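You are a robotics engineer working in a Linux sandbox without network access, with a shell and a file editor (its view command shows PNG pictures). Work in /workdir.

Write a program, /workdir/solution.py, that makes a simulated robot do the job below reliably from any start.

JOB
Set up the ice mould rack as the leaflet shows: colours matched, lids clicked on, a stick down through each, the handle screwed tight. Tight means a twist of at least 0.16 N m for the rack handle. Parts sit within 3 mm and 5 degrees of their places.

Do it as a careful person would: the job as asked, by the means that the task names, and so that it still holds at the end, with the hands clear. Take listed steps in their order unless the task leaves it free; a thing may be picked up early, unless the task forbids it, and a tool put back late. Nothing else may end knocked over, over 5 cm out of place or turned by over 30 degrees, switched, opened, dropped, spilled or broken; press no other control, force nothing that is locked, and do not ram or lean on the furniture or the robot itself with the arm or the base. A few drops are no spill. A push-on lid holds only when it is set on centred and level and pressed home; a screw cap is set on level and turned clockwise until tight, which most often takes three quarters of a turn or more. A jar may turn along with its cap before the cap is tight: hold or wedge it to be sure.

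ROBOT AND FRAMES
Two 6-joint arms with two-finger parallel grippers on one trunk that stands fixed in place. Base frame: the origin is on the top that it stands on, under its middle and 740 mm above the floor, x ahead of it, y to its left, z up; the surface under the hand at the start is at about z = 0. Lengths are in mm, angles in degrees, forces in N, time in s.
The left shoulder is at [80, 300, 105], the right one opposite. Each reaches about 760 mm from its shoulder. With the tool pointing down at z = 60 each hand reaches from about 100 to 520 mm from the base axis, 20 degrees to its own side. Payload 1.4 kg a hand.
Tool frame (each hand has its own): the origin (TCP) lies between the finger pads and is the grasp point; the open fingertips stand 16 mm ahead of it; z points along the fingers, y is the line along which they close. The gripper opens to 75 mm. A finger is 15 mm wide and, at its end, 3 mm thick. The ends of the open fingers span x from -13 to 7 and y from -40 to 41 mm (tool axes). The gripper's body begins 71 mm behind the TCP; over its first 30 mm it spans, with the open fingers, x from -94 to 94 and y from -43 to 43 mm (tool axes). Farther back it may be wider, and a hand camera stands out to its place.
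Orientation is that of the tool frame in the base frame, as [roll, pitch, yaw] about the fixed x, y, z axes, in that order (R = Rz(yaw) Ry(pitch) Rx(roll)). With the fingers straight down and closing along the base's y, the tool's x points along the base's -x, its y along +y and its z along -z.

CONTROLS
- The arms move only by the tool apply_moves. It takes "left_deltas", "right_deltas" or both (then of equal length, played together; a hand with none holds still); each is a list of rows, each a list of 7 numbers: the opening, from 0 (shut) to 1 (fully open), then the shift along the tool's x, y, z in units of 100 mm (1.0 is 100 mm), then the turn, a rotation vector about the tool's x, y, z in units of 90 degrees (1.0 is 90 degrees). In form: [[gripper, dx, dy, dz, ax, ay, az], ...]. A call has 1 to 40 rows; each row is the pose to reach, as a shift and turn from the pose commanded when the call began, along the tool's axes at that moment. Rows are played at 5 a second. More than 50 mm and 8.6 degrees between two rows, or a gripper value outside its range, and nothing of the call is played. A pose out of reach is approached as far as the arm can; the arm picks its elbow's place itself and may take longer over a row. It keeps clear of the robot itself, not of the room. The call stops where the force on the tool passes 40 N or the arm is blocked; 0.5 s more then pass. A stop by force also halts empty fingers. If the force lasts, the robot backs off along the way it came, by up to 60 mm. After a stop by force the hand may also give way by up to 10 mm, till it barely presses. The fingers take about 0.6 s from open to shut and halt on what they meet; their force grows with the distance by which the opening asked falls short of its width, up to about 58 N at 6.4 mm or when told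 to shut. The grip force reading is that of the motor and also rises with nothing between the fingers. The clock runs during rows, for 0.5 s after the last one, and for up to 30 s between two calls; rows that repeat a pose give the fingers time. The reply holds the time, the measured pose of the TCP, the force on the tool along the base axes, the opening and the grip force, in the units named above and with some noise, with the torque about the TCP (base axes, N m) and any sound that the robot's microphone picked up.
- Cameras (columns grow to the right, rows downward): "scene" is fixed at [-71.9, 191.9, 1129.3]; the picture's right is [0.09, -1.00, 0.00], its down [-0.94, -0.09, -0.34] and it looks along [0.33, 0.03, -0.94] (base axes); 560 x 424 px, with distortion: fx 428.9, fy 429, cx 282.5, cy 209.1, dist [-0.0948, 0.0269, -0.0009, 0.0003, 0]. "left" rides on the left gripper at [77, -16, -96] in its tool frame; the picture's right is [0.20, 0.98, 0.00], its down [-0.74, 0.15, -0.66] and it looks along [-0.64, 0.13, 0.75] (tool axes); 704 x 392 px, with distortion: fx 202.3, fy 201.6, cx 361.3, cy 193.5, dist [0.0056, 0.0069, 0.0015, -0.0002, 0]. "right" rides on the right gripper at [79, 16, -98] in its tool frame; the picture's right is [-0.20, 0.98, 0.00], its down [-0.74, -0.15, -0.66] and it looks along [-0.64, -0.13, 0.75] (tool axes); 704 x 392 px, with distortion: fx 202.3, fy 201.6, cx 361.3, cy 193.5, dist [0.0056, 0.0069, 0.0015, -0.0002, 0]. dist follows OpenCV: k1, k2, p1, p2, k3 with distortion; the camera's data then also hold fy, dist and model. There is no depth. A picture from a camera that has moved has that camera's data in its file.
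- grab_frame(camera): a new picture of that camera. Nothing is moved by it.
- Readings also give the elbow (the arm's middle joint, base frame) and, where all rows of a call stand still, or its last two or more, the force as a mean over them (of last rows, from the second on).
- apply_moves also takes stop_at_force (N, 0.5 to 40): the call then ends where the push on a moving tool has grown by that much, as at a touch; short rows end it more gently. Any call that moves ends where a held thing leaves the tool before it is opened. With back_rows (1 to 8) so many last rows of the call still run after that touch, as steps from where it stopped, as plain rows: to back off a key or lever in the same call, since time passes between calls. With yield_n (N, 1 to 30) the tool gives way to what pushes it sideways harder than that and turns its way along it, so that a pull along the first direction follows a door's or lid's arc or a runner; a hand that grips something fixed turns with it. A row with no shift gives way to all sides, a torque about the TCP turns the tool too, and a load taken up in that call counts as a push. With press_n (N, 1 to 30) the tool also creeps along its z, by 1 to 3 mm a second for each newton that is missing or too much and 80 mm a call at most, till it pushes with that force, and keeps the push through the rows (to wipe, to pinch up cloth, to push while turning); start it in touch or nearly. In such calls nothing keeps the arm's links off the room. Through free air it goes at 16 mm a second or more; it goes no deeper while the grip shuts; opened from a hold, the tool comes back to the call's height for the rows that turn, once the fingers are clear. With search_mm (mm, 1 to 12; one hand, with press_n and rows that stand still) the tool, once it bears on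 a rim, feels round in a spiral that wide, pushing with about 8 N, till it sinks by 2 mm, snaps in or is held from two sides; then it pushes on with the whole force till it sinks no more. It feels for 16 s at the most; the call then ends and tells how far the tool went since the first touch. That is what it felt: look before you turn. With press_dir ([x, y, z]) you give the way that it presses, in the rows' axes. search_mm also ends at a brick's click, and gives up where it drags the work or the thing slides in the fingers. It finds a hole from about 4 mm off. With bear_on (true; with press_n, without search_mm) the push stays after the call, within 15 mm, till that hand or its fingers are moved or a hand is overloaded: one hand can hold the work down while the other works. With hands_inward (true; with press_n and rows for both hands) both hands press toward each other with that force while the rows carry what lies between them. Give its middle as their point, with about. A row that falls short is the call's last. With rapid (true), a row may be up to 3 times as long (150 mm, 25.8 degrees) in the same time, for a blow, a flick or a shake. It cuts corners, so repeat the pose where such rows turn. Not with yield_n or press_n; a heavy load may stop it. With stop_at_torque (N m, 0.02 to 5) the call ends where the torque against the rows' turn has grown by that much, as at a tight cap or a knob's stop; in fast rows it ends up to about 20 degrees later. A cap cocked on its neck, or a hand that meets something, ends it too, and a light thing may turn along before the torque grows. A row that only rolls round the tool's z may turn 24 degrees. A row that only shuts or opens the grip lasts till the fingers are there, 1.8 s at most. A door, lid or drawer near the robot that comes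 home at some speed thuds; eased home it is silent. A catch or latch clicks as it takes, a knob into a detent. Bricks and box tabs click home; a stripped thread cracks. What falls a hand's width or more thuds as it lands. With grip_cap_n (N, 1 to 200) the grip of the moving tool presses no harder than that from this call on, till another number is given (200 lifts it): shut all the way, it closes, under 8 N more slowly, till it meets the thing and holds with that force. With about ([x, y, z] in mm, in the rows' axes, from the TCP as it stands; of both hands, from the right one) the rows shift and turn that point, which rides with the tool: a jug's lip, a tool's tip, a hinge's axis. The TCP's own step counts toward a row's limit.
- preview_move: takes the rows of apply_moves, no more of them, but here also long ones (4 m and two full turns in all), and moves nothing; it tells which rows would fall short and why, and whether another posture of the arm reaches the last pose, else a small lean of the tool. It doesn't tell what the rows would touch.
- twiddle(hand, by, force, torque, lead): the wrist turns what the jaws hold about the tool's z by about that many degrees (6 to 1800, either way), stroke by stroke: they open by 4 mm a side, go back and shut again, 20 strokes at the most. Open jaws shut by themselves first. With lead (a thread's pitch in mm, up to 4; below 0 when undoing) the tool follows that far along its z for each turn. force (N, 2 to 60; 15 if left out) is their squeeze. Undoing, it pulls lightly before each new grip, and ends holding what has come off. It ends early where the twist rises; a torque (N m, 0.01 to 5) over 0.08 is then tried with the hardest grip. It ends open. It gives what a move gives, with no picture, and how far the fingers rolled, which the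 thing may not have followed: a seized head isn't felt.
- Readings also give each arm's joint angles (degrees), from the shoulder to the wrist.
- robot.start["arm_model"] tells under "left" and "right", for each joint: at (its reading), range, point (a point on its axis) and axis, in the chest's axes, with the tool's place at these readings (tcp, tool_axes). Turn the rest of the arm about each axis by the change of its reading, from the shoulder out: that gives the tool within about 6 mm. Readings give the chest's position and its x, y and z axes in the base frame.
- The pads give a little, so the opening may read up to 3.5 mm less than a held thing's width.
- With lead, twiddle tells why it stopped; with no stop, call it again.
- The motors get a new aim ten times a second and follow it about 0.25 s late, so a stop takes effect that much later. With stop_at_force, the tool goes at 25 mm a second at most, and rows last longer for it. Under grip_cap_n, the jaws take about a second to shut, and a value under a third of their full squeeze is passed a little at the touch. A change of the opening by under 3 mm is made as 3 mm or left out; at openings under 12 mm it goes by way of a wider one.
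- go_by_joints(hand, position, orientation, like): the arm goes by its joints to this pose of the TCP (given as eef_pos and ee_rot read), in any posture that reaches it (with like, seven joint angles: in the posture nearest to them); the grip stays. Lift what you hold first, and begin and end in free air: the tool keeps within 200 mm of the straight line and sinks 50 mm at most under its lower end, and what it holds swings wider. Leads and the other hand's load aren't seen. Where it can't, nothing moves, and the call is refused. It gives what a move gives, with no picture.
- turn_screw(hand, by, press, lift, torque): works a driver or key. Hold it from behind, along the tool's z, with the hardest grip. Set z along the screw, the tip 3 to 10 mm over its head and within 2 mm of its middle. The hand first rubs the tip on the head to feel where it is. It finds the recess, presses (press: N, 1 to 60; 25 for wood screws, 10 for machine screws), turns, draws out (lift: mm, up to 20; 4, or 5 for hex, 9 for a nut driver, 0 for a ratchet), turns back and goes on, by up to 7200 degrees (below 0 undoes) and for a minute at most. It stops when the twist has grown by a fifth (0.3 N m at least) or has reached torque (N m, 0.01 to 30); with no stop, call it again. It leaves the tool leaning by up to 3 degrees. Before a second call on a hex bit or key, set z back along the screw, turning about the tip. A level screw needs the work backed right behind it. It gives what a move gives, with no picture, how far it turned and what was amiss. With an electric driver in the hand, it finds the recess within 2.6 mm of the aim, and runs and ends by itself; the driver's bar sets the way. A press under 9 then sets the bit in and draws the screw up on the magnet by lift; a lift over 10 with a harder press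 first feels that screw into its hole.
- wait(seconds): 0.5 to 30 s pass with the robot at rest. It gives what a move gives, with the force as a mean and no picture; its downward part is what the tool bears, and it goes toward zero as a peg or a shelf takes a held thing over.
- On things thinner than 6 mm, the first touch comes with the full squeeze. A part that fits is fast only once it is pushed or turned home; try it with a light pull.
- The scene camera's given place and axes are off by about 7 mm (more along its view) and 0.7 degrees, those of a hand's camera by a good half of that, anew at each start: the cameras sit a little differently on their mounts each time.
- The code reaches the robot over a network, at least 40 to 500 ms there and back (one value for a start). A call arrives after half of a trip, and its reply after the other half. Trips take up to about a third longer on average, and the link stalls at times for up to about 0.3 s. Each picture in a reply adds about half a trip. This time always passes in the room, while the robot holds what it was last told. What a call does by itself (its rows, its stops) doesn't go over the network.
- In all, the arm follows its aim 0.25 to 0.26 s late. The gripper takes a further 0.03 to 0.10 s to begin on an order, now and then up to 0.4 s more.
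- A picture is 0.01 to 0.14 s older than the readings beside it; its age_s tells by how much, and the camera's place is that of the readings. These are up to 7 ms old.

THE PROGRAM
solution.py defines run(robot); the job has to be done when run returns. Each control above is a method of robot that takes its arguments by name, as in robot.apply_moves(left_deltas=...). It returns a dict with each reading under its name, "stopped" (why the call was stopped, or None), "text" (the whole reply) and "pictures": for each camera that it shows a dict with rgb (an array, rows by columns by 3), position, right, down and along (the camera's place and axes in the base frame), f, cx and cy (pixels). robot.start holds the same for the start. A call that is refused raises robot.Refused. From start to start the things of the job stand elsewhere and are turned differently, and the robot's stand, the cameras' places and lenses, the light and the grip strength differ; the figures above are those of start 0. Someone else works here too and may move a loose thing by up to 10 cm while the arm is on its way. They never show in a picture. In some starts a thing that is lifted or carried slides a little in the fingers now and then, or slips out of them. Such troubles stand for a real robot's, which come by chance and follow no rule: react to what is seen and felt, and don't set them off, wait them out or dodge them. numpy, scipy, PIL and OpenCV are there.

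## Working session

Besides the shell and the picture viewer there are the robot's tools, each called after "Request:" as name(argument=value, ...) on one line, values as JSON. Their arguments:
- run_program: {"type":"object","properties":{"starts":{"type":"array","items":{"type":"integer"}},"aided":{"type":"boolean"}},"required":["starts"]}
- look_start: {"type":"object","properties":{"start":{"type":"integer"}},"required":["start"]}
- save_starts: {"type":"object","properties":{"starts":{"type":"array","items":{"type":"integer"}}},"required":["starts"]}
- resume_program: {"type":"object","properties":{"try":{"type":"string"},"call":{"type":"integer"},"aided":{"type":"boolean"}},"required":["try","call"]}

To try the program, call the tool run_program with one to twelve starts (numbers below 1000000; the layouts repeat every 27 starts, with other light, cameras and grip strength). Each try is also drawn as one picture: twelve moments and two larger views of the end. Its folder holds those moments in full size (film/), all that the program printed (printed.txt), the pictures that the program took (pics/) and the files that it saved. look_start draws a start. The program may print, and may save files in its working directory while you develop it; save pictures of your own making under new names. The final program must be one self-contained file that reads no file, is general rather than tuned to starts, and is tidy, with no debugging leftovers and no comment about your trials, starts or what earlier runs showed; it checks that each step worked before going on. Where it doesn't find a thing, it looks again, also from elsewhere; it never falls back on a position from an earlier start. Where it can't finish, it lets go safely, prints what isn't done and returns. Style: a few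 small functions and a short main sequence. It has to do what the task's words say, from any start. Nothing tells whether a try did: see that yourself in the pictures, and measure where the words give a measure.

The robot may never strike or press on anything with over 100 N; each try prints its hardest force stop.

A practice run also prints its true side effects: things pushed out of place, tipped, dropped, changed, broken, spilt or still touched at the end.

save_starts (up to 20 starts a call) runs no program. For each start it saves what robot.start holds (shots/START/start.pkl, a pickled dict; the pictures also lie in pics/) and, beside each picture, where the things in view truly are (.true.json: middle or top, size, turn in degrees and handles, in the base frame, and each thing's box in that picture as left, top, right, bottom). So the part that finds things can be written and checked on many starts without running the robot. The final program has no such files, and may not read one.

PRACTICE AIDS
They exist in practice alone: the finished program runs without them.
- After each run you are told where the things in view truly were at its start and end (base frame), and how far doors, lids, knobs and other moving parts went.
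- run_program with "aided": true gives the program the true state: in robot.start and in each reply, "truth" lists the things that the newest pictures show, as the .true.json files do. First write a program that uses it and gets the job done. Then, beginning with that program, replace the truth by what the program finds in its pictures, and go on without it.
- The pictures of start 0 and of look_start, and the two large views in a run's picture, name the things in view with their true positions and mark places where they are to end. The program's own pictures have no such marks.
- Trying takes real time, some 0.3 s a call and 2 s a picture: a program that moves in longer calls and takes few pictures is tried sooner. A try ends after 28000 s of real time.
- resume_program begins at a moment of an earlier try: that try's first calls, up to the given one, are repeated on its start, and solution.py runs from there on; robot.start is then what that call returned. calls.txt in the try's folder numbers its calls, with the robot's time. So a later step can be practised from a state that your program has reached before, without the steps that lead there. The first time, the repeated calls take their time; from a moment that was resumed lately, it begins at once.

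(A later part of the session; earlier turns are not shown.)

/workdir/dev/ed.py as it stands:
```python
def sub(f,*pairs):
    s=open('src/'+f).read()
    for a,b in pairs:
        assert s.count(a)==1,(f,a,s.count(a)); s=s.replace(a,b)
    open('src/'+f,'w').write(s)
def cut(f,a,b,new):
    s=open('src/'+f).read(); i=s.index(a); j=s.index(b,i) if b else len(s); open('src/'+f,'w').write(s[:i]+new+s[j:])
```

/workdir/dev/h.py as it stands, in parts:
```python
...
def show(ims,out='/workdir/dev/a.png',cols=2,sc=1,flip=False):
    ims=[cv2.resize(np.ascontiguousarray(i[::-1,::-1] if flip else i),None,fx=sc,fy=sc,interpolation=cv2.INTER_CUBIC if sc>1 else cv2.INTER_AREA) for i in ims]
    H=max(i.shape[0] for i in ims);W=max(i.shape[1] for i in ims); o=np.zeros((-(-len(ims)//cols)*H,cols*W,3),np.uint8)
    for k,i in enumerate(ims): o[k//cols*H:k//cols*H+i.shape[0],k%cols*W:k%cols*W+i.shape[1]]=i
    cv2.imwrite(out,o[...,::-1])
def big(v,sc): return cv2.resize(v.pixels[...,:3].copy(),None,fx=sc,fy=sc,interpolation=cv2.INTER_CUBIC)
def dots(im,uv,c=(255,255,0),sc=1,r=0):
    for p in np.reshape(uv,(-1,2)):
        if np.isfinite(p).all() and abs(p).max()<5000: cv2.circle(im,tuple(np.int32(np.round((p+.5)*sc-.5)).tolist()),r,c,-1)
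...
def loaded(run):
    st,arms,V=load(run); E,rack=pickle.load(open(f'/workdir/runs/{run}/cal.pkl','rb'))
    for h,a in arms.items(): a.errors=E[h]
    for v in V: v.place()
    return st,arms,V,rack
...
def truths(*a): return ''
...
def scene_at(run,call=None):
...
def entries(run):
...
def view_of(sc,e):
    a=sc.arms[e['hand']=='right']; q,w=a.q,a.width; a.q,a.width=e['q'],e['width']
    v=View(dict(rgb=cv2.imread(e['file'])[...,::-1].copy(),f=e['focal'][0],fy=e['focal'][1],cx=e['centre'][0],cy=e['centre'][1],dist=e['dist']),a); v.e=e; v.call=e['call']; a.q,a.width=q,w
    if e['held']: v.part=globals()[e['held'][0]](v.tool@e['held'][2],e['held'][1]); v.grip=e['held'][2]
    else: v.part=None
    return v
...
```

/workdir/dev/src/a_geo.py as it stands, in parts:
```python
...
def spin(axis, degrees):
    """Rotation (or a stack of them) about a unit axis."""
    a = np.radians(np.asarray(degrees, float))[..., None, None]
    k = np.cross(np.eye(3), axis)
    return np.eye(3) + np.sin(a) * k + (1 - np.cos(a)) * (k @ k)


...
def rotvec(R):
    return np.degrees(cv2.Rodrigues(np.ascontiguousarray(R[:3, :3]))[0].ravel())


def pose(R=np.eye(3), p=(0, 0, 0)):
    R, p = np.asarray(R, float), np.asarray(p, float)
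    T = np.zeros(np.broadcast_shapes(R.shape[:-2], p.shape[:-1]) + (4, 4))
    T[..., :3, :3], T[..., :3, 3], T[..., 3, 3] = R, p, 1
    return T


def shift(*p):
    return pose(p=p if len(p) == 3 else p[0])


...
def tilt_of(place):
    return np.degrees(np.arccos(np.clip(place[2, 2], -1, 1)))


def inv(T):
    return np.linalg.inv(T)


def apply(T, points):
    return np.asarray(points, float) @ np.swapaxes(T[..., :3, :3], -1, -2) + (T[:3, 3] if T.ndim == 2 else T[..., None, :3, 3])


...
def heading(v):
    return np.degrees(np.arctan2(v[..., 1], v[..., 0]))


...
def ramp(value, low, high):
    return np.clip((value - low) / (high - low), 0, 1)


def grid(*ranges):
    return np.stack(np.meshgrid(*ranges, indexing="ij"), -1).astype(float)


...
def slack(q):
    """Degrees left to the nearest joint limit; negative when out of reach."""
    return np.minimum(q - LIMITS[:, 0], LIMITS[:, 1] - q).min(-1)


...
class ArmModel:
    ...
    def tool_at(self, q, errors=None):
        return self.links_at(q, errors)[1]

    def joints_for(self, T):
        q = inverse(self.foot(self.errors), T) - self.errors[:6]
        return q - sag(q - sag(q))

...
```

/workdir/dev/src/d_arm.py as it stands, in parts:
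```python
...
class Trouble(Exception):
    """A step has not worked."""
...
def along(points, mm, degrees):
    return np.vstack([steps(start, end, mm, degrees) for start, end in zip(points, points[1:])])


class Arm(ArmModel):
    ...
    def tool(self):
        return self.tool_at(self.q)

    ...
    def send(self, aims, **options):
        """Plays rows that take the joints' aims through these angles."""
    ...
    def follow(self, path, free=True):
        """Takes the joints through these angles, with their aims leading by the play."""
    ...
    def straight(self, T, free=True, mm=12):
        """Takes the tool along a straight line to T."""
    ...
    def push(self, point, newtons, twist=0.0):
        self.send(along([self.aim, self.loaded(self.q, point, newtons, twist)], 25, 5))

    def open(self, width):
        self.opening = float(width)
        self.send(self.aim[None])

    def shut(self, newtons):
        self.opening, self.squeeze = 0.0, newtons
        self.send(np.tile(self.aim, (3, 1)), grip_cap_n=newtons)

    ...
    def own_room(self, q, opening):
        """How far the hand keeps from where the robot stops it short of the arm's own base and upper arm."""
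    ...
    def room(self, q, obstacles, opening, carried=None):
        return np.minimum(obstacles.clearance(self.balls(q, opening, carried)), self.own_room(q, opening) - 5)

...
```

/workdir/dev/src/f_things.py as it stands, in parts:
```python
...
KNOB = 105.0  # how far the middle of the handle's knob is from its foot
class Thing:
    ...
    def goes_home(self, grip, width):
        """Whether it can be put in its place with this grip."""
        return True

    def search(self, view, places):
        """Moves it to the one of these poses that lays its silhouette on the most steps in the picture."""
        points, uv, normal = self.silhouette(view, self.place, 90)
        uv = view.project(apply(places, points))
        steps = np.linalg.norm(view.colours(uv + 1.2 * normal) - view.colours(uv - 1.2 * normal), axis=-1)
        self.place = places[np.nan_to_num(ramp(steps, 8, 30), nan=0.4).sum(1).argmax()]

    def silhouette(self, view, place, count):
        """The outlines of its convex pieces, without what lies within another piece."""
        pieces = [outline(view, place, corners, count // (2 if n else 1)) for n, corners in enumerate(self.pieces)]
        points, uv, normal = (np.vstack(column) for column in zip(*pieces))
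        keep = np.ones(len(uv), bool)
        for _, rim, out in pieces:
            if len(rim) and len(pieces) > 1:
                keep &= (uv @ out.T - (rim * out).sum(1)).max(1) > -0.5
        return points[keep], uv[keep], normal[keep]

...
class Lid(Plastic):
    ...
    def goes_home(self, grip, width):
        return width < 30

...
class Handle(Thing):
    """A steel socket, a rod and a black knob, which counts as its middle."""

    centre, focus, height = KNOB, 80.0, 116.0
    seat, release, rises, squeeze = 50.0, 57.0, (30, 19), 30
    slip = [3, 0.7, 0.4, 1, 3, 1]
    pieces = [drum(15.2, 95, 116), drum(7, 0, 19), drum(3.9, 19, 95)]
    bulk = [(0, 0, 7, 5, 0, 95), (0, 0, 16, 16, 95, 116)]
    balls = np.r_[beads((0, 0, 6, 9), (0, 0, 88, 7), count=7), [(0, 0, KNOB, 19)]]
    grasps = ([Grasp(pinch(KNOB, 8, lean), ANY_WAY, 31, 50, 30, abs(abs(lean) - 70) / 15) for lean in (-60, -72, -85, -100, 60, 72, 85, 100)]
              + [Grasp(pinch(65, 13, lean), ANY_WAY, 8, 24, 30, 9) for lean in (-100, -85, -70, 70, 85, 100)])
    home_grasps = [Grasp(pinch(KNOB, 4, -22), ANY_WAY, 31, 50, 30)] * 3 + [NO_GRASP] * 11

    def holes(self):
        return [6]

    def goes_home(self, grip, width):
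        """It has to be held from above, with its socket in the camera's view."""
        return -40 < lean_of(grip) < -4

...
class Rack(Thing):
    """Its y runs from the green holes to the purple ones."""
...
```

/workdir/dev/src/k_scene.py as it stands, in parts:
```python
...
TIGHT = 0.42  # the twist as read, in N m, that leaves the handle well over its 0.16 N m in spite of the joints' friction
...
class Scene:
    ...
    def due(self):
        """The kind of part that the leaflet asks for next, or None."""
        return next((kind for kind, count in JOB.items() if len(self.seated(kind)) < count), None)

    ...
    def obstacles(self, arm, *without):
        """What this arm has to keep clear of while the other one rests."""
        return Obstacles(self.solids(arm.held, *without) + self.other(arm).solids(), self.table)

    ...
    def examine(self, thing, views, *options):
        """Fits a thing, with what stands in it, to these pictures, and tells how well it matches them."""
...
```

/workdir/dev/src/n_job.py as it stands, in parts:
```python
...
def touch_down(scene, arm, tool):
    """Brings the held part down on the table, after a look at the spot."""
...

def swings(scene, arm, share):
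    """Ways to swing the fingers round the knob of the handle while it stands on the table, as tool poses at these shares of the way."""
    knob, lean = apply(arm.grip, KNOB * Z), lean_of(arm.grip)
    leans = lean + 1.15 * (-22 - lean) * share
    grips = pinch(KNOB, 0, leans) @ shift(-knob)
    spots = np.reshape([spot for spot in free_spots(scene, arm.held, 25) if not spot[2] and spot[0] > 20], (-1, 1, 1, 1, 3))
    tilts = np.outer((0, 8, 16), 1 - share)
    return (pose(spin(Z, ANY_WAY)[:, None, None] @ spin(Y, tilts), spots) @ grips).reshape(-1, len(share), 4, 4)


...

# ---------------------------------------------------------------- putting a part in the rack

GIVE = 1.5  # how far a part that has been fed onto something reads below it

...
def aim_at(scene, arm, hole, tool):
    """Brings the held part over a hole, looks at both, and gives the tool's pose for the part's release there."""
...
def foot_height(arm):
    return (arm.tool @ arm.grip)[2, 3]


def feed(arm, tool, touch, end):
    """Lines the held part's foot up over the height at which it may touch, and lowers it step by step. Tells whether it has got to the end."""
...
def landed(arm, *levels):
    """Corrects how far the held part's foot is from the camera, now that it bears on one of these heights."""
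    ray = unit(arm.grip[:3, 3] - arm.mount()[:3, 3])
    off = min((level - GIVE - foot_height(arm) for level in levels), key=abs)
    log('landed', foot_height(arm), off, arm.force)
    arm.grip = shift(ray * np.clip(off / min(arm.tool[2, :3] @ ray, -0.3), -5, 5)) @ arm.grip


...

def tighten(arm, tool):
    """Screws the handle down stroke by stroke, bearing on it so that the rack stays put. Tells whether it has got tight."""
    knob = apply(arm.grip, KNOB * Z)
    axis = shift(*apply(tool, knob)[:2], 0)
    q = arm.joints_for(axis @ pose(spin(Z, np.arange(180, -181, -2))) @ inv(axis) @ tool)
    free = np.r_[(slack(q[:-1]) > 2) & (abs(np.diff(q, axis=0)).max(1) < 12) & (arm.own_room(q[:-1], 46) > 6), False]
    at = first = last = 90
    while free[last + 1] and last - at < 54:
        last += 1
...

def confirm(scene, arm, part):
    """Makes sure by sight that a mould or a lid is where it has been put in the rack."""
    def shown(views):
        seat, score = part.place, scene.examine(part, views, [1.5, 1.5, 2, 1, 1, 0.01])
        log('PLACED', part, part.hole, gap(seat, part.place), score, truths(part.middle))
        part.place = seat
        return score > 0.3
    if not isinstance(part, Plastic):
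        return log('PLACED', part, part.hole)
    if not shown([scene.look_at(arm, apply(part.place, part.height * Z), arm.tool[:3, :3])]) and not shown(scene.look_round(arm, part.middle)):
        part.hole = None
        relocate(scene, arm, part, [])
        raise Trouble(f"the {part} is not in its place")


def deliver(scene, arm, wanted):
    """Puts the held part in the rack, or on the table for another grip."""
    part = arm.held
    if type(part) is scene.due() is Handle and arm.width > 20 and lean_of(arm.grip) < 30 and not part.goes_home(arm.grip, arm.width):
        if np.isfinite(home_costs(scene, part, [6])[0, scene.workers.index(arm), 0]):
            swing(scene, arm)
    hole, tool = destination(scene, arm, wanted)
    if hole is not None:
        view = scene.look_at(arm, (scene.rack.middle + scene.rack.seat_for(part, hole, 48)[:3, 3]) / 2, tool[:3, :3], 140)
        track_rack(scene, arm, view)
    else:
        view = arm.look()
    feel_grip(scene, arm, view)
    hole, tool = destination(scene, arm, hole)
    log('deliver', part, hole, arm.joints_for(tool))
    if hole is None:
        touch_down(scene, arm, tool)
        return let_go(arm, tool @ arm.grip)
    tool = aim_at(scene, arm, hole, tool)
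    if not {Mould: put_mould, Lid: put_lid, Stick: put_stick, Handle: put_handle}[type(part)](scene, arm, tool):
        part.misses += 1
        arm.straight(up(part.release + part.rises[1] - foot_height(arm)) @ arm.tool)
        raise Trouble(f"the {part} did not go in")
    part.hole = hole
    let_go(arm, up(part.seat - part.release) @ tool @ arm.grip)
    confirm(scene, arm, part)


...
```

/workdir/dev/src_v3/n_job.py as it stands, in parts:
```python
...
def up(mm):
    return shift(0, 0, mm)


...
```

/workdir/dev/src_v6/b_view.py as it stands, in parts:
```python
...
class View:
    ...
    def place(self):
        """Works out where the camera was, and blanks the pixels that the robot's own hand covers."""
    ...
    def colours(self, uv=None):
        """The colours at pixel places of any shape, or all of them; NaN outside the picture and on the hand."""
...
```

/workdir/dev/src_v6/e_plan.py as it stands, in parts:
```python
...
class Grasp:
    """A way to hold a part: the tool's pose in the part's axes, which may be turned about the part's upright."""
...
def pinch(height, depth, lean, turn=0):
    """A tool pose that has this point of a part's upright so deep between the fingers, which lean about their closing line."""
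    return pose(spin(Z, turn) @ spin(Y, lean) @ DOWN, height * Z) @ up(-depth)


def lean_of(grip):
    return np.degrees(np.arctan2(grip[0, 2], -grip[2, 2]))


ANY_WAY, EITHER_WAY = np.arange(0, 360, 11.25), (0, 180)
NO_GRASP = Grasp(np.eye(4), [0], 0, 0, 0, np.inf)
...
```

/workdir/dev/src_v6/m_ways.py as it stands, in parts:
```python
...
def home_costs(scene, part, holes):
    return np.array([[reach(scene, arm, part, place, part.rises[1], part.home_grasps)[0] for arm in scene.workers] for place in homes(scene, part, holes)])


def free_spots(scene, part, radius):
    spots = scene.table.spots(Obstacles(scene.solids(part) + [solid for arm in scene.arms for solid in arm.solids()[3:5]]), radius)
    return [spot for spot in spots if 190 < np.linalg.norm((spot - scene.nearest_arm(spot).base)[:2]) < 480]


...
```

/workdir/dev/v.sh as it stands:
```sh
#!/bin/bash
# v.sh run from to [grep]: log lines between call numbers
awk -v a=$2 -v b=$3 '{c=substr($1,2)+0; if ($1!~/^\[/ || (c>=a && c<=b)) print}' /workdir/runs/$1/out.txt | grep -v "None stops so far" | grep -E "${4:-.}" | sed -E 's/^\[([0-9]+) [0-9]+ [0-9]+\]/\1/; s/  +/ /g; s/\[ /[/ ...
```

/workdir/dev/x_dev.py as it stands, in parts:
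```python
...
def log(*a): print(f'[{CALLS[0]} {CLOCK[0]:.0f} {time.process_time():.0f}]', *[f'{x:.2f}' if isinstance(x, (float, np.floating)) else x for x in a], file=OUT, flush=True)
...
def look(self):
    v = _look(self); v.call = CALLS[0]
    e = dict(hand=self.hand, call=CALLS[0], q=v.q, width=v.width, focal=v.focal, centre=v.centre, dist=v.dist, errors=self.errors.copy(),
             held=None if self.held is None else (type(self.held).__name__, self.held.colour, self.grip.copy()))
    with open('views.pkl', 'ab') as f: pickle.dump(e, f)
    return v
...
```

```bash
cd /workdir/dev; cat t68.py; cat > t70.py <<'EOF'
from h import *
ims=[]
for run,calls in (('031_start123',(619,700,710,730)),('030_start128',(640,753)),('030_start123',(627,)),('030_start125',(830,))):
    E=entries(run); sc=scene_at(run,calls[0])
    for c in calls:
        v=view_of(sc,[e for e in E if e['call']<=c][-1]); ims.append(v.pixels[0:330,250:480,:3].copy())
show(ims,cols=4,sc=1.5)
EOF
python3 t70.py
```

```text
from h import *
run=sys.argv[1]; calls=list(map(int,sys.argv[2:])); ims=[]; E=entries(run)
for c in calls:
    e=[e for e in E if e['call']<=c][-1]; sc=scene_at(run,c); v=view_of(sc,e); im=big(v,2)
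    p=v.part if v.part is not None else sc.loose(Handle)[0]; p.colour=STEEL
    dots(im,p.silhouette(v,p.place,90)[1],(255,0,0),2,1); im=np.ascontiguousarray(im[100:700,450:1000]); cv2.putText(im,str(e['call']),(5,20),0,.7,(0,0,255),2); ims.append(im)
show(ims,cols=3,sc=.8)
```

View /workdir/dev/a.png

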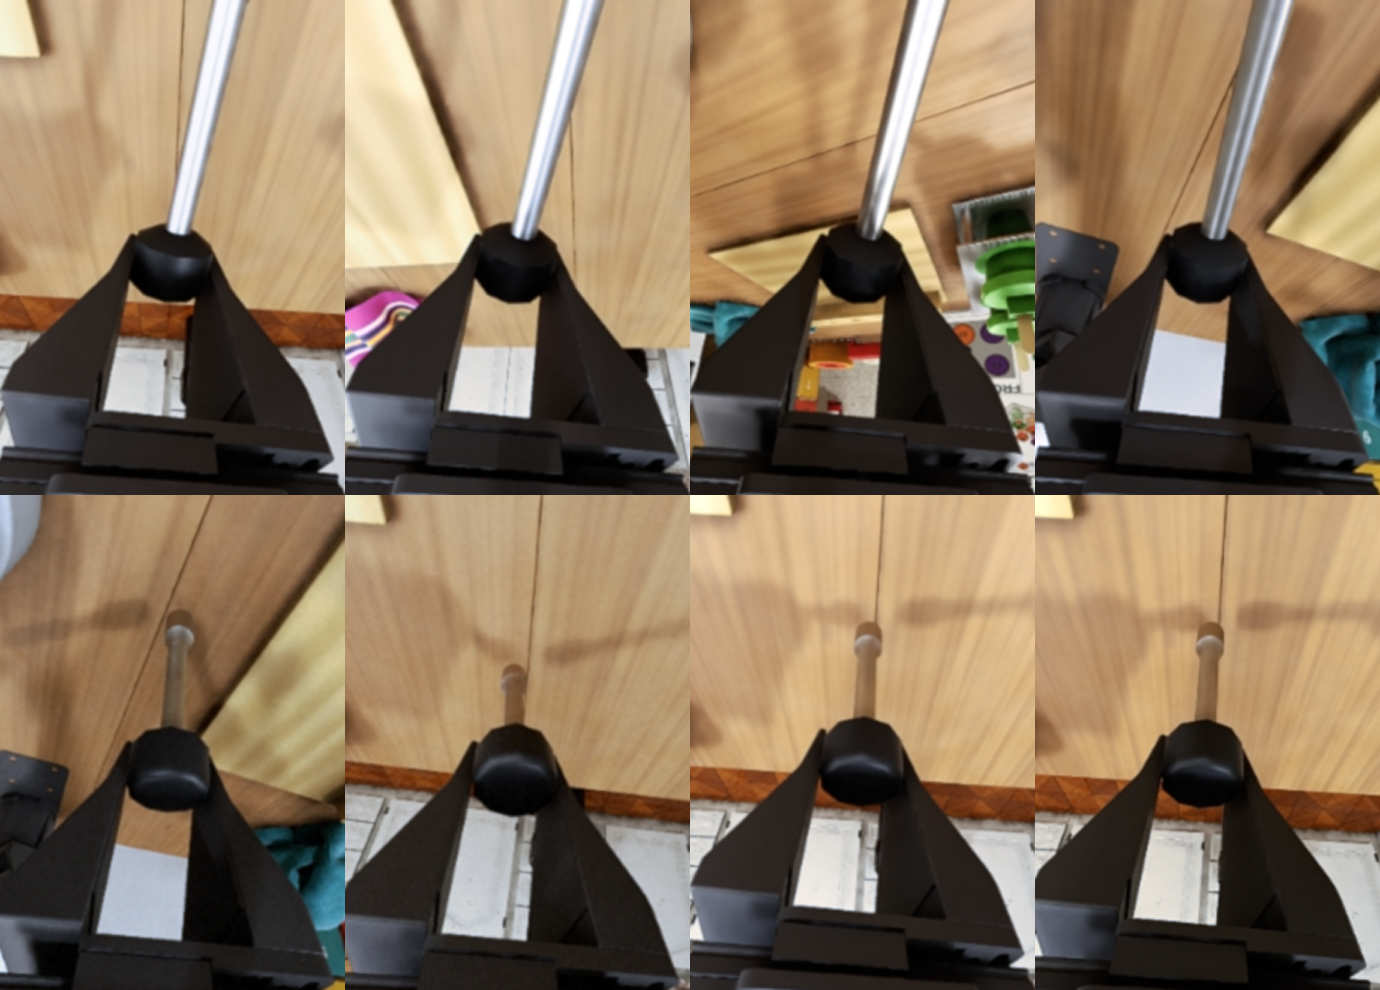

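```bash
cd /workdir/dev; cat > t71.py <<'EOF'
from h import *
def support(p,v,place,lo=6,hi=22):
    pts,uv,n=p.silhouette(v,place,90)
    sp=np.linalg.norm(uv-np.roll(uv,1,0),axis=1); sp=np.minimum(sp,np.roll(sp,-1))
    off=grid([-1.5,0,1.5],[0])[:,0][:,None]
    st=np.linalg.norm(v.colours(uv+off+1.2*n)-v.colours(uv+off-1.2*n),axis=-1)
    return np.nansum((ramp(st,lo,hi)-.5)*sp,1).max()
ims=[]
for run in ('030_start123','030_start125','030_start128','030_start131','031_start123'):
    E=[e for e in entries(run) if e['held'] and e['held'][0]=='Handle']
    sc=scene_at(run,E[0]['call'])
    for e in E[:22 if '031' in run else 99]:
        v=view_of(sc,e); p=v.part; t=time.time()
        leans=np.arange(-100,10,1.5); best=[]
        sl=grid([-4,0,4],[0],[-3,2,7]).reshape(-1,3)
        S=np.array([[support(p,v,v.tool@shift(s)@inv(pinch(KNOB,0,l))) for s in sl] for l in leans])
        i,j=np.unravel_index(S.argmax(),S.shape); s=S.max(1); far=abs(leans-leans[i])>5
        print(run[4:],e['call'],'had %.0f'%lean_of(v.grip),'best %.0f'%leans[i],sl[j],'%.0f next %.0f at %.0f'%(s[i],s[far].max(),leans[far][s[far].argmax()]),'%.1fs'%(time.time()-t))
        im=big(v,2); dots(im,p.silhouette(v,v.tool@shift(sl[j])@inv(pinch(KNOB,0,leans[i])),60)[1],(255,0,0),2,1); im=np.ascontiguousarray(im[60:460,640:840]); cv2.putText(im,str(e['call']),(5,20),0,.6,(0,0,255),2); ims.append(im)
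pickle.dump(ims,open('/tmp/ims.pkl','wb')); show(ims[:40],cols=10,sc=.75)
EOF
python3 t71.py
```

```text
start123 602 had 100 best 10 [4. 0. 7.] -15 next -19 at -98 0.5s
start123 604 had 105 best 0 [4. 0. 7.] 27 next 22 at 10 0.5s
start123 620 had -72 best -84 [-4.  0.  7.] 191 next 189 at -78 0.5s
start123 627 had -23 best -13 [ 4.  0. -3.] 85 next 64 at -7 0.5s
start123 629 had -13 best -14 [0. 0. 2.] 104 next 102 at -20 0.5s
start123 631 had -17 best -25 [ 4.  0. -3.] 109 next 102 at -34 0.5s
start123 637 had -14 best -30 [ 4.  0. -3.] 102 next 92 at -13 0.5s
start125 806 had 72 best -2 [0. 0. 2.] 20 next 19 at 10 0.5s
start125 808 had 72 best 10 [ 4.  0. -3.] 13 next 3 at -4 0.5s
start125 823 had -85 best -72 [ 4.  0. -3.] 186 next 181 at -79 0.5s
start125 830 had -29 best -16 [ 4.  0. -3.] 86 next 62 at -22 0.5s
start125 832 had -14 best -14 [ 4.  0. -3.] 106 next 100 at -22 0.5s
start125 834 had -14 best -20 [ 4.  0. -3.] 110 next 97 at -14 0.5s
start125 839 had -14 best -25 [ 4.  0. -3.] 104 next 96 at -16 0.5s
start125 846 had -14 best -26 [ 4.  0. -3.] 109 next 100 at -20 0.5s
start125 851 had -13 best -16 [ 4.  0. -3.] 102 next 84 at -26 0.5s
start128 633 had -85 best -97 [0. 0. 7.] 180 next 135 at -91 0.5s
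start128 640 had -29 best -19 [0. 0. 2.] 87 next 71 at -25 0.5s
start128 642 had -15 best -24 [0. 0. 7.] 105 next 100 at -30 0.5s
start128 644 had -15 best -24 [ 4.  0. -3.] 113 next 99 at -34 0.5s
start128 654 had -14 best -24 [ 4.  0. -3.] 93 next 86 at -14 0.7s
start128 664 had -18 best -20 [ 4.  0. -3.] 94 next 82 at -13 0.6s
start128 674 had -18 best -26 [ 4.  0. -3.] 109 next 97 at -42 0.5s
start128 679 had -24 best -26 [ 4.  0. -3.] 123 next 110 at -46 0.5s
start128 681 had -22 best -40 [0. 0. 7.] 130 next 124 at -32 0.5s
start128 691 had -23 best -46 [ 4.  0. -3.] 100 next 86 at -37 0.5s
start128 701 had -29 best -46 [ 4.  0. -3.] 98 next 95 at -37 0.5s
start128 711 had -34 best -43 [ 0.  0. -3.] 117 next 102 at -50 0.6s
start128 717 had -35 best -36 [0. 0. 2.] 149 next 132 at -42 0.5s
start128 719 had -38 best -37 [-4.  0.  7.] 110 next 103 at -60 0.5s
start128 725 had -43 best -38 [0. 0. 2.] 84 next 79 at -76 0.5s
start128 732 had -47 best -48 [0. 0. 7.] 91 next 82 at -100 0.5s
start128 742 had -47 best -100 [-4.  0.  7.] 86 next 76 at -32 0.5s
start128 746 had -43 best -28 [0. 0. 2.] 124 next 89 at -22 0.5s
start128 753 had -19 best -1 [0. 0. 2.] 62 next 59 at -18 0.5s
start128 756 had 0 best 0 [ 4.  0. -3.] 71 next 50 at -7 0.5s
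start128 763 had -25 best -19 [0. 0. 2.] 115 next 81 at -25 0.5s
start128 765 had -19 best -25 [0. 0. 2.] 118 next 111 at -19 0.5s
start128 767 had -21 best -48 [0. 0. 7.] 110 next 109 at -34 0.5s
start128 774 had -22 best -34 [ 4.  0. -3.] 108 next 97 at -22 0.5s
start128 780 had -19 best -32 [ 4.  0. -3.] 105 next 101 at -40 0.5sTraceback (most recent call last):
  File "/workdir/dev/t71.py", line 11, in <module>
    sc=scene_at(run,E[0]['call'])
                    ~^^^
IndexError: list index out of range
```

```bash
cd /workdir/dev; cat > t72.py <<'EOF'
from h import *
ims=[]
for run,calls in (('030_start123',(629,631,637)),('030_start125',(834,851)),('030_start128',(644,664,701,767,780))):
    E=entries(run); sc=scene_at(run,calls[0])
    for c in calls:
        v=view_of(sc,[e for e in E if e['call']<=c][-1]); im=big(v,3); im=np.ascontiguousarray(im[120:620,950:1220]); cv2.putText(im,str(c),(5,20),0,.6,(0,0,255),2); ims.append(im)
show(ims,cols=5,sc=1)
EOF
python3 t72.py
```

```text
(no output)
```

View /workdir/dev/a.png

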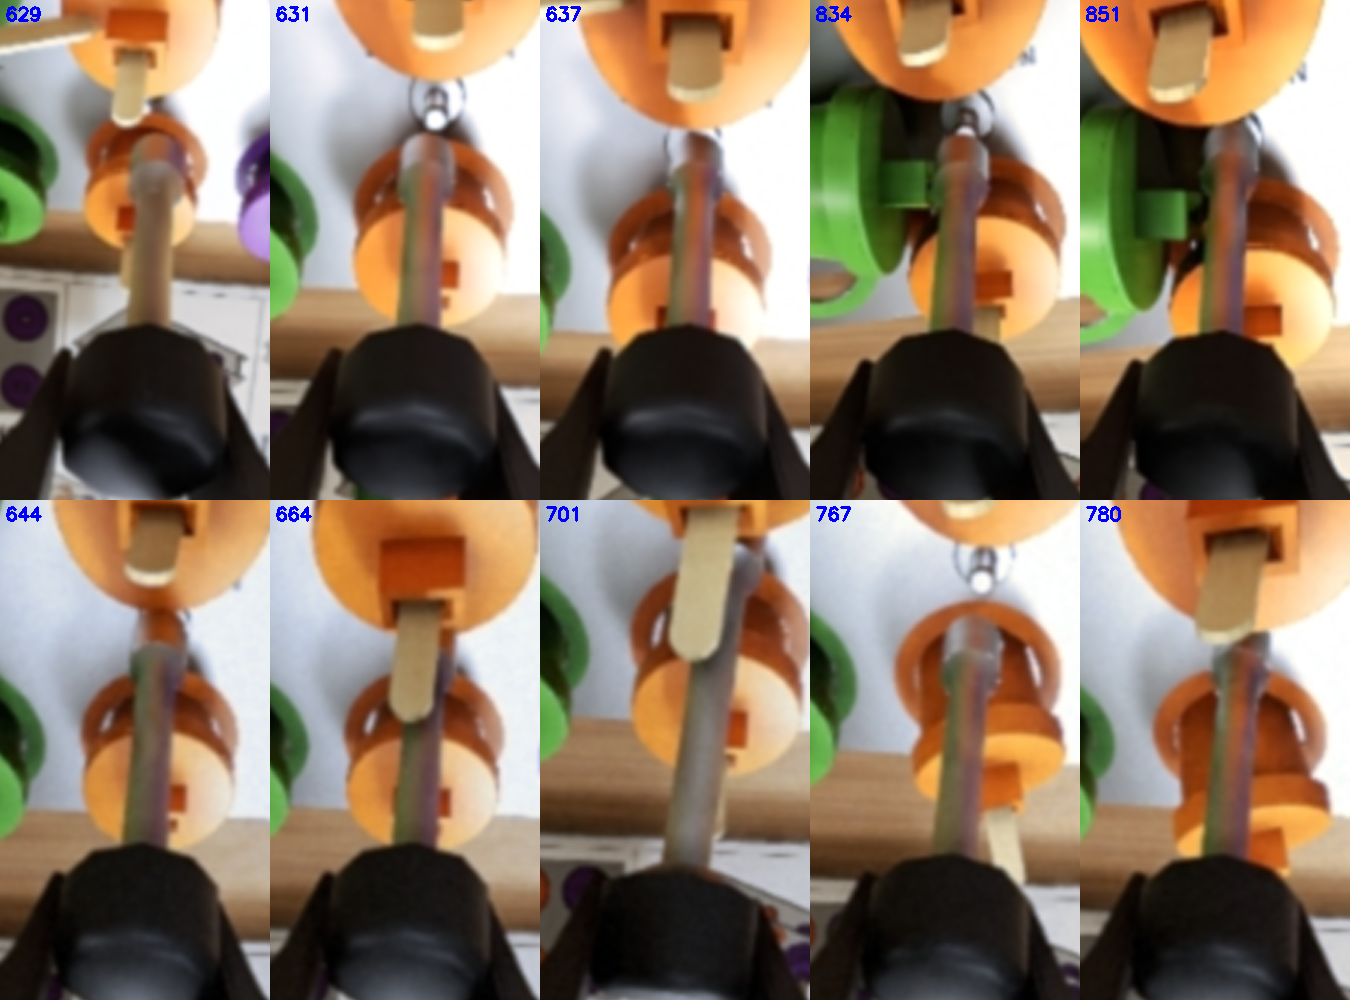

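```bash
cd /workdir/dev; for r in 030_start123 030_start125 030_start128; do echo $r; W=110 ./v.sh $r 0 9999 "\] turn" | awk 'NR%3==0 {print} {a[NR]=$0} END{print "..";for(i=NR-5;i<=NR;i++)print a[i]}' | tail -11; done; cat ed.py
```

```text
030_start123
683 turn 450 0.02 0.45 [1. -0. -1.5] [-1.2 -0.1 6.4] 30.80
740 turn 990 0.06 0.45 [1.1 -0.3 -0.9] [-1.8 -0.7 5. ] 30.80
792 turn 1470 0.36 2.63 [0.2 -0.2 -0.5] [1.4 0. 8.2] 30.50
795 turn 1476 0.38 2.90 [0.3 -0.1 -0.4] [-0.1 0.2 5.1] 30.50
..
778 turn 1350 0.05 0.63 [0.8 -1.5 -0.7] [-0.2 2.1 4.9] 30.50
792 turn 1470 0.36 2.63 [0.2 -0.2 -0.5] [1.4 0. 8.2] 30.50
793 turn 1472 0.28 2.75 [0.3 -0. -0.5] [1.6 1.8 7.8] 30.50
794 turn 1474 0.27 2.43 [0.2 -0.1 -0.5] [1.4 -0.3 7.2] 30.50
795 turn 1476 0.38 2.90 [0.3 -0.1 -0.4] [-0.1 0.2 5.1] 30.50
796 turn 1478 0.76 4.60 [0.3 -0.1 -0.4] [-0.6 0.2 5.2] 30.50
030_start125
954 turn 992 0.05 0.61 [1.6 2.3 -0.8] [-2. 1.3 5.2] 30.80
1002 turn 1424 0.19 1.52 [-1.7 0.6 -0.9] [-2.1 2. 4.8] 30.80
1006 turn 1442 0.30 2.80 [-1.4 1.3 -1. ] [-0.5 0.2 6.1] 30.80
1009 turn 1448 0.53 4.03 [-1.5 1.4 -1. ] [-1.7 0.6 6.2] 30.80
..
1004 turn 1438 0.32 2.35 [-1.5 1.2 -1. ] [-1.3 1.9 5.4] 30.80
1005 turn 1440 0.36 2.89 [-1.6 1.1 -0.9] [-1.8 1.9 2.9] 30.80
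1006 turn 1442 0.30 2.80 [-1.4 1.3 -1. ] [-0.5 0.2 6.1] 30.80
1007 turn 1444 0.30 2.92 [-1.5 1.3 -1. ] [-0.5 2.8 5.7] 30.80
1008 turn 1446 0.33 3.03 [-1.5 1.4 -1. ] [-0.1 2.4 6.2] 30.80
1009 turn 1448 0.53 4.03 [-1.5 1.4 -1. ] [-1.7 0.6 6.2] 30.80
030_start128
868 turn 808 0.03 0.41 [0.8 3.2 -0.2] [-2.5 0.1 4.1] 30.60
916 turn 1240 0.01 0.05 [0.7 3.1 -0.5] [-3.1 1.1 4.3] 30.60
942 turn 1446 0.30 2.06 [-0.6 1.6 0.7] [-1. -0.1 8.4] 30.60
945 turn 1452 0.33 2.29 [-0.8 1.4 0.7] [0.3 -0.4 8.7] 30.60
..
941 turn 1444 0.24 1.83 [-0.5 2.1 0.8] [0.1 -2. 7.6] 30.60
942 turn 1446 0.30 2.06 [-0.6 1.6 0.7] [-1. -0.1 8.4] 30.60
943 turn 1448 0.36 2.25 [-0.6 1.5 0.5] [-1.5 -0.4 10.1] 30.60
944 turn 1450 0.34 2.17 [-0.5 1.7 0.6] [-2.9 0. 9.5] 30.60
945 turn 1452 0.33 2.29 [-0.8 1.4 0.7] [0.3 -0.4 8.7] 30.60
946 turn 1454 0.65 3.71 [-0.4 2.1 0.5] [-2.5 -1.8 8.1] 30.60
def sub(f,*pairs):
    s=open('src/'+f).read()
    for a,b in pairs:
        assert s.count(a)==1,(f,a,s.count(a)); s=s.replace(a,b)
    open('src/'+f,'w').write(s)
def cut(f,a,b,new):
    s=open('src/'+f).read(); i=s.index(a); j=s.index(b,i) if b else len(s); open('src/'+f,'w').write(s[:i]+new+s[j:])
```

```bash
cd /workdir/runs; ls 030_start123 | grep -v "^cp" ; ls 030_start123/film | head -20; tail -3 030_start123/calls.txt | cut -c1-300; cd ../dev; for r in 030_start123 030_start125 030_start128; do W=110 ./v.sh $r 0 9999 "\] turn" | tail -9 | cut -d' ' -f3-5 | tr '\n' ';'; echo; done; W=110 ./v.sh 022_start8 0 9999 "turn" | tail -5;  W=140 ./v.sh 023_start8 0 9999 | tail -25
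```

```text
calls.txt
film
film.png
out.txt
pics
printed.txt
solution.py
views.pkl
00_0s.png
01_42s.png
02_81s.png
03_124s.png
04_204s.png
05_287s.png
06_442s.png
07_607s.png
08_801s.png
09_936s.png
10_1100s.png
11_1226s.png
798 1220.9 s apply_moves
799 1222.1 s apply_moves
800 1226.2 s apply_moves
810 0.03 0.53;990 0.06 0.45;1170 0.07 0.55;1350 0.05 0.63;1470 0.36 2.63;1472 0.28 2.75;1474 0.27 2.43;1476 0.38 2.90;1478 0.76 4.60;
1172 0.06 1.11;1352 0.06 0.92;1424 0.19 1.52;1438 0.32 2.35;1440 0.36 2.89;1442 0.30 2.80;1444 0.30 2.92;1446 0.33 3.03;1448 0.53 4.03;
1096 0.03 0.06;1240 0.01 0.05;1384 -0.04 0.10;1444 0.24 1.83;1446 0.30 2.06;1448 0.36 2.25;1450 0.34 2.17;1452 0.33 2.29;1454 0.65 3.71;
208 turn 372 [-0.3 -6.9 -7.9] [2.6 -0.7 8.2] [-13. 19. 3.] 0.45 30.80
209 turn 384 [-1.3 -6.8 -8.1] [0.7 0.5 6.1] [-13. 0. 5.] 0.86 30.80
210 turn 396 [-2.6 -6. -8.4] [-0.4 -1.1 6.1] [-8. -25. 3.] 0.85 30.80
211 turn 408 [-2.9 -5.2 -8.4] [1.7 0.2 6.7] [-20. -13. 4.] 1.21 30.80
212 turn 420 [-3.6 -3.7 -8.7] [0.5 -0.5 6.2] [-18. -16. 5.] 1.41 30.80
280 turn 648 [3.7 -3. -0. ] [1.4 1.7 7.6] [-20. 16. 5.] 0.94 30.80
281 turn 666 [3.4 -3.3 -0. ] [3.2 0.7 9.5] [-25. 31. 5.] 0.86 30.80
282 turn 684 [3.1 -3.9 -0. ] [4.5 0.1 10.4] [-23. 34. 4.] 0.48 30.80
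283 turn 702 [2.2 -4.4 -0.5] [3.9 2. 7.7] [-27. 35. 2.] 0.68 30.80
284 turn 720 [1.6 -4.3 -0.8] [1.1 -0.4 8.2] [-3. 8. 4.] 0.67 30.80
290 regrip 30.80 [3.5 2.3 -8.9]
291 turn 738 [3.1 -0.3 -0.8] [-0.5 -0.5 5.5] [-1. -1. 7.] 1.16 30.80
292 turn 756 [3.5 -0.7 -0.7] [1.1 0.7 8.9] [5. 21. 6.] 1.54 30.80
293 turn 774 [3.9 -1.3 -0.8] [-0.7 0.4 7.8] [0. 2. 8.] 1.24 30.80
294 turn 792 [4.5 -2. -0.9] [-2.6 0.7 5.5] [-25. -27. 8.] 0.94 30.80
295 turn 810 [4. -2.3 -0.6] [0. 0.2 4.2] [-1. 5. 6.] 1.13 30.80
296 turn 828 [4. -3. -0.9] [2.5 1.1 9. ] [-6. -6. 5.] 0.94 30.80
297 turn 846 [3.8 -3.7 -0.8] [3.1 -0.3 8.3] [-29. 12. 8.] 0.95 30.80
298 turn 864 [3.1 -4.1 -0.9] [3.1 0.9 7.9] [-19. 27. 4.] 0.87 30.80
299 turn 882 [2.3 -4.2 -1. ] [3.6 -0.4 8.4] [0. 14. 0.] 0.78 30.80
300 turn 900 [1.5 -4.3 -1.5] [2.4 -0.9 8.3] [2. 21. 10.] 0.58 30.80
305 regrip 30.50 [3. 2.1 -8.9]
306 turn 918 [3.1 -0.7 -1.6] [-2.9 1.1 3.1] [-5. -28. 5.] 0.67 30.50
307 turn 936 [3.5 -0.9 -1.5] [-1.1 1. 5.2] [-3. 9. 8.] 1.35 30.50
308 turn 954 [3.8 -1.1 -1.5] [-0.5 -0.2 5.7] [3. 16. 7.] 1.44 30.50
309 turn 972 [4.1 -1.5 -1.5] [-1.2 -0.9 5.8] [30. 18. 7.] 1.14 30.50
310 turn 990 [4.2 -2.4 -1.4] [-0.8 0.1 6.4] [2. -5. 8.] 0.94 30.50
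311 turn 1008 [3.8 -3.2 -1.4] [2.8 1.2 8.3] [-33. 20. 11.] 1.05 30.50
312 turn 1026 [3.4 -3.4 -1.5] [2.7 0.9 8.3] [-26. 20. 24.] 2.16 30.50
313 turn 1044 [2.1 -2.7 -1.8] [0.4 -0.8 6.9] [-7. 8. 84.] 5.67 31.00
```

```bash
cd /workdir/dev; rm -rf src_v7; cp -r src src_v7; cat > /tmp/e.py <<'EOF'
from ed import *
cut('f_things.py','    def search(self, view, places):','    def silhouette(','''    def search(self, view, places):
        """Moves it to the one of these poses that lays the longest stretches of its silhouette on steps in the picture."""
        def support(place):
            _, uv, normal = self.silhouette(view, place, 90)
            lengths = np.linalg.norm(uv - np.roll(uv, 1, 0), axis=1)
            uv = uv + grid((-1.5, 0, 1.5), [0])
            steps = np.linalg.norm(view.colours(uv + 1.2 * normal) - view.colours(uv - 1.2 * normal), axis=-1)
            return np.nansum((ramp(steps, 6, 22) - 0.5) * np.minimum(lengths, np.roll(lengths, -1)), 1).max()
        self.place = max(places, key=support)

''')
sub('f_things.py',('    slip = [3, 0.7, 0.4, 1, 3, 1]\n','    slip = [1, 0.7, 0.4, 1, 0.3, 1]\n'),
 ('home_grasps = [Grasp(pinch(KNOB, 4, -22), ANY_WAY, 31, 50, 30)] * 3 + [NO_GRASP] * 11','home_grasps = [Grasp(pinch(KNOB, 4, -22), ANY_WAY, 31, 50, 30)] * 2 + [NO_GRASP] * 12'),
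 ('for lean in (-60, -72, -85, -100, 60, 72, 85, 100)]','for lean in (-60, -70, -85, -100, 60, 72, 85, 100)]'),
 ('abs(abs(lean) - 70) / 15','abs(abs(lean) - 66) / 15'),
 ('''        """It has to be held from above, with its socket in the camera's view."""
        return -40 < lean_of(grip) < -4''','''        """It has to be held from above, with its socket in the camera's view."""
        return -38 < lean_of(grip) < -6'''),
 ("    seat, release, rises, squeeze = 50.0, 57.0, (30, 19), 30\n","    seat, release, rises, squeeze, tight = 50.0, 57.0, (30, 19), 30, False\n"))
cut('n_job.py','def swings(','# ---------------------------------------------------------------- putting','''def plan_swing(scene, arm):
    """Tool poses that swing round the knob of the held handle while its foot stands on the table, or None."""
    knob, lean, share = apply(arm.grip, KNOB * Z), lean_of(arm.grip), np.linspace(0, 1, 9)
    grips = pinch(KNOB, 0, lean + (-22 - lean) * share) @ shift(-knob)
    spots = np.reshape([spot for spot in free_spots(scene, arm.held, 25) if not spot[2] and spot[0] > 20], (-1, 1, 1, 1, 3))
    tilts = np.outer((-4, 0, 4), 1 - share) - 4 * share
    tools = (pose(spin(Z, ANY_WAY)[:, None, None] @ spin(Y, tilts), spots) @ grips).reshape(-1, len(share), 4, 4)
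    q = arm.joints_for(np.concatenate([tools, up(25) @ tools[:, ::8]], 1))
    tools, q = (column[slack(q).min(1) > 4] for column in (tools, q))
    if not len(tools):
        return None
    cost = 6 * ramp(arm.room(q[:, :9:4], scene.obstacles(arm), arm.width).min(1), 16, 3) + abs(q[:, 0, 4:]).sum(1) / 60 + ramp(q[:, 0, 2], 70, 20)
    cost += abs(q[:, 0, 0] - heading(scene.rack.middle - arm.base)) / 200 - (inv(tools[:, 0]) @ tools[:, 8])[:, 2, 2] / 10 - 3 * tools[:, 0, 2, 2]
    log('swing', lean, (tools[cost.argmin(), 0] @ arm.grip)[:3, 3], tilt_of(tools[cost.argmin(), 0]), q[cost.argmin(), 0], cost.min())
    return tools[cost.argmin()]


def swing(scene, arm, tools):
    """Stands the handle on the table, swings the loosened fingers round its knob till they hold it from above, and looks how they do."""
    part, knob = arm.held, apply(arm.grip, KNOB * Z)
    touch_down(scene, arm, tools[0])
    arm.push(knob, 5)
    arm.shut(13)
    tools = shift((arm.tool @ arm.grip - tools[0] @ arm.grip)[:3, 3]) @ tools
    log('stands', apply(arm.tool, arm.grip[:3, 3]), arm.force)
    sunk = 0
    for tool in tools:
        arm.send(along([arm.aim, arm.loaded(arm.joints_for(up(-sunk) @ tool), knob, 7)], 12, 3))
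        sunk = (apply(tool, knob) - apply(arm.tool, knob))[2]
        log('   swung', apply(arm.tool, knob) - apply(tool, knob), arm.force, arm.width)
        if sunk > 10:
            break
    arm.shut(part.squeeze)
    standing = arm.tool
    arm.straight(up(25) @ standing)
    view = arm.look()
    x, lean = grid(range(-9, 10, 3), range(-90, 10)).reshape(-1, 2).T
    places = standing @ shift(np.outer(x, X) + knob) @ inv(pinch(KNOB, 0, lean))
    sink = places[:, 2, 3] - 7 * np.hypot(places[:, 0, 2], places[:, 1, 2])
    part.search(view, view.tool @ inv(standing) @ (shift(np.outer(-sink, Z)) @ places)[abs(sink) < 16])
    log('found', lean_of(inv(view.tool) @ part.place), apply(inv(view.tool) @ part.place, 105 * Z))
    score = scene.examine(part, [view], [2, 0.7, 0.4, 1, 1, 1], (3, 2, 2), view.tool)
    arm.grip = inv(view.tool) @ part.place
    log('fitted', lean_of(arm.grip), apply(arm.grip, 105 * Z), arm.grip[:3, 3], score)


''')
cut('n_job.py','def tighten(','def confirm(','''def stroke(arm, tool, knob):
    """The joint angles, two degrees apart, of the longest clockwise stroke about the knob that passes this tool pose; and where it does."""
    axis = shift(*apply(tool, knob)[:2], 0)
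    q = arm.joints_for(axis @ pose(spin(Z, np.arange(180, -181, -2))) @ inv(axis) @ tool)
    free = np.r_[(slack(q[:-1]) > 2) & (abs(np.diff(q, axis=0)).max(1) < 12) & (arm.own_room(q[:-1], 46) > 6), False]
    first = last = 90
    while free[last + 1] and last < 144:
        last += 1
    while first and free[first - 1] and last - first < 90:
        first -= 1
    log('strokes', first, last)
    return q[first:last + 1], 90 - first


def tighten(arm, tool):
    """Screws the handle down stroke by stroke, bearing on it so that the rack stays put. Tells whether it has got tight."""
    knob = apply(arm.grip, KNOB * Z)
    q, at = stroke(arm, tool, knob)
    turned = careful = snug = 0
    for _ in range(40):
        twist = 0
        with suppress(Trouble):
            while at < len(q) - 1 and twist < TIGHT and snug < 30:
                step = min(1 if turned < careful else 6, len(q) - 1 - at)
                at, turned = at + step, turned + 2 * step
                arm.send(along([arm.aim, arm.loaded(q[at] + np.clip(8 * (q[at] - arm.q), -arm.PLAY, arm.PLAY), knob, 9)], 25, 7))
                twist = arm.reply[arm.hand + "_ft_torque"][2]
                careful, snug = turned + 30 if twist > 0.16 else careful, snug + 2 * step if twist > 0.24 else 0
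                if twist > 0.16 or at == len(q) - 1:
                    log('turn', turned, twist, rotvec(arm.tool[:3, :3] @ arm.tool_at(arm.aim)[:3, :3].T)[2], apply(arm.tool, knob) - apply(tool, knob), arm.force, arm.width)
        tight, snug = twist >= TIGHT or snug >= 30, 0
        if tight and turned > 360 or turned > 2500:
            return tight
        arm.push(knob, 0)
        arm.open(46)
        back = at % FACE if at >= FACE else 0
        arm.follow(q[back:at + 1:3][::-1], free=False)
        arm.shut(Handle.squeeze)
        at = back
        if arm.width < 20:
            raise Trouble("the handle has not stayed on the stud")
    return False


def put_handle(scene, arm, tool):
    """Feels the rack's height with the handle's socket, sets that on the stud, and screws it tight."""
    feed(arm, shift(22 * scene.rack.place[:3, 1]) @ tool, Rack.centre, Rack.centre - 10)
    landed(arm, Rack.centre)
    arm.straight(up(22) @ arm.tool)
    tool = aim_at(scene, arm, 6, tool)
    feed(arm, tool, Rack.stud_top, Handle.seat + 1)
    log('on stud', foot_height(arm), truths(scene.rack.middle))
    if abs(foot_height(arm) + GIVE - Handle.release) > 2.8:
        return False
    arm.held.tight = tighten(arm, up(foot_height(arm) - Handle.release) @ tool)
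    return True


''')
sub('n_job.py',('''    if type(part) is scene.due() is Handle and arm.width > 20 and lean_of(arm.grip) < 30 and not part.goes_home(arm.grip, arm.width):
        if np.isfinite(home_costs(scene, part, [6])[0, scene.workers.index(arm), 0]):
            swing(scene, arm)
''','''    if type(part) is scene.due() is Handle and arm.width > 20 and np.isfinite(home_costs(scene, part, [6])[0, scene.workers.index(arm), 0]):
        for _ in range(2):
            if -76 < lean_of(arm.grip) < 30 and (not part.goes_home(arm.grip, arm.width) or part.misses == 2):
                swing(scene, arm)
'''),('GIVE = 1.5 ','FACE = 18  # the steps of a stroke from one of the knob\'s ten faces to the next\nGIVE = 1.5 '))
EOF
echo
```

```text
(no output)
```

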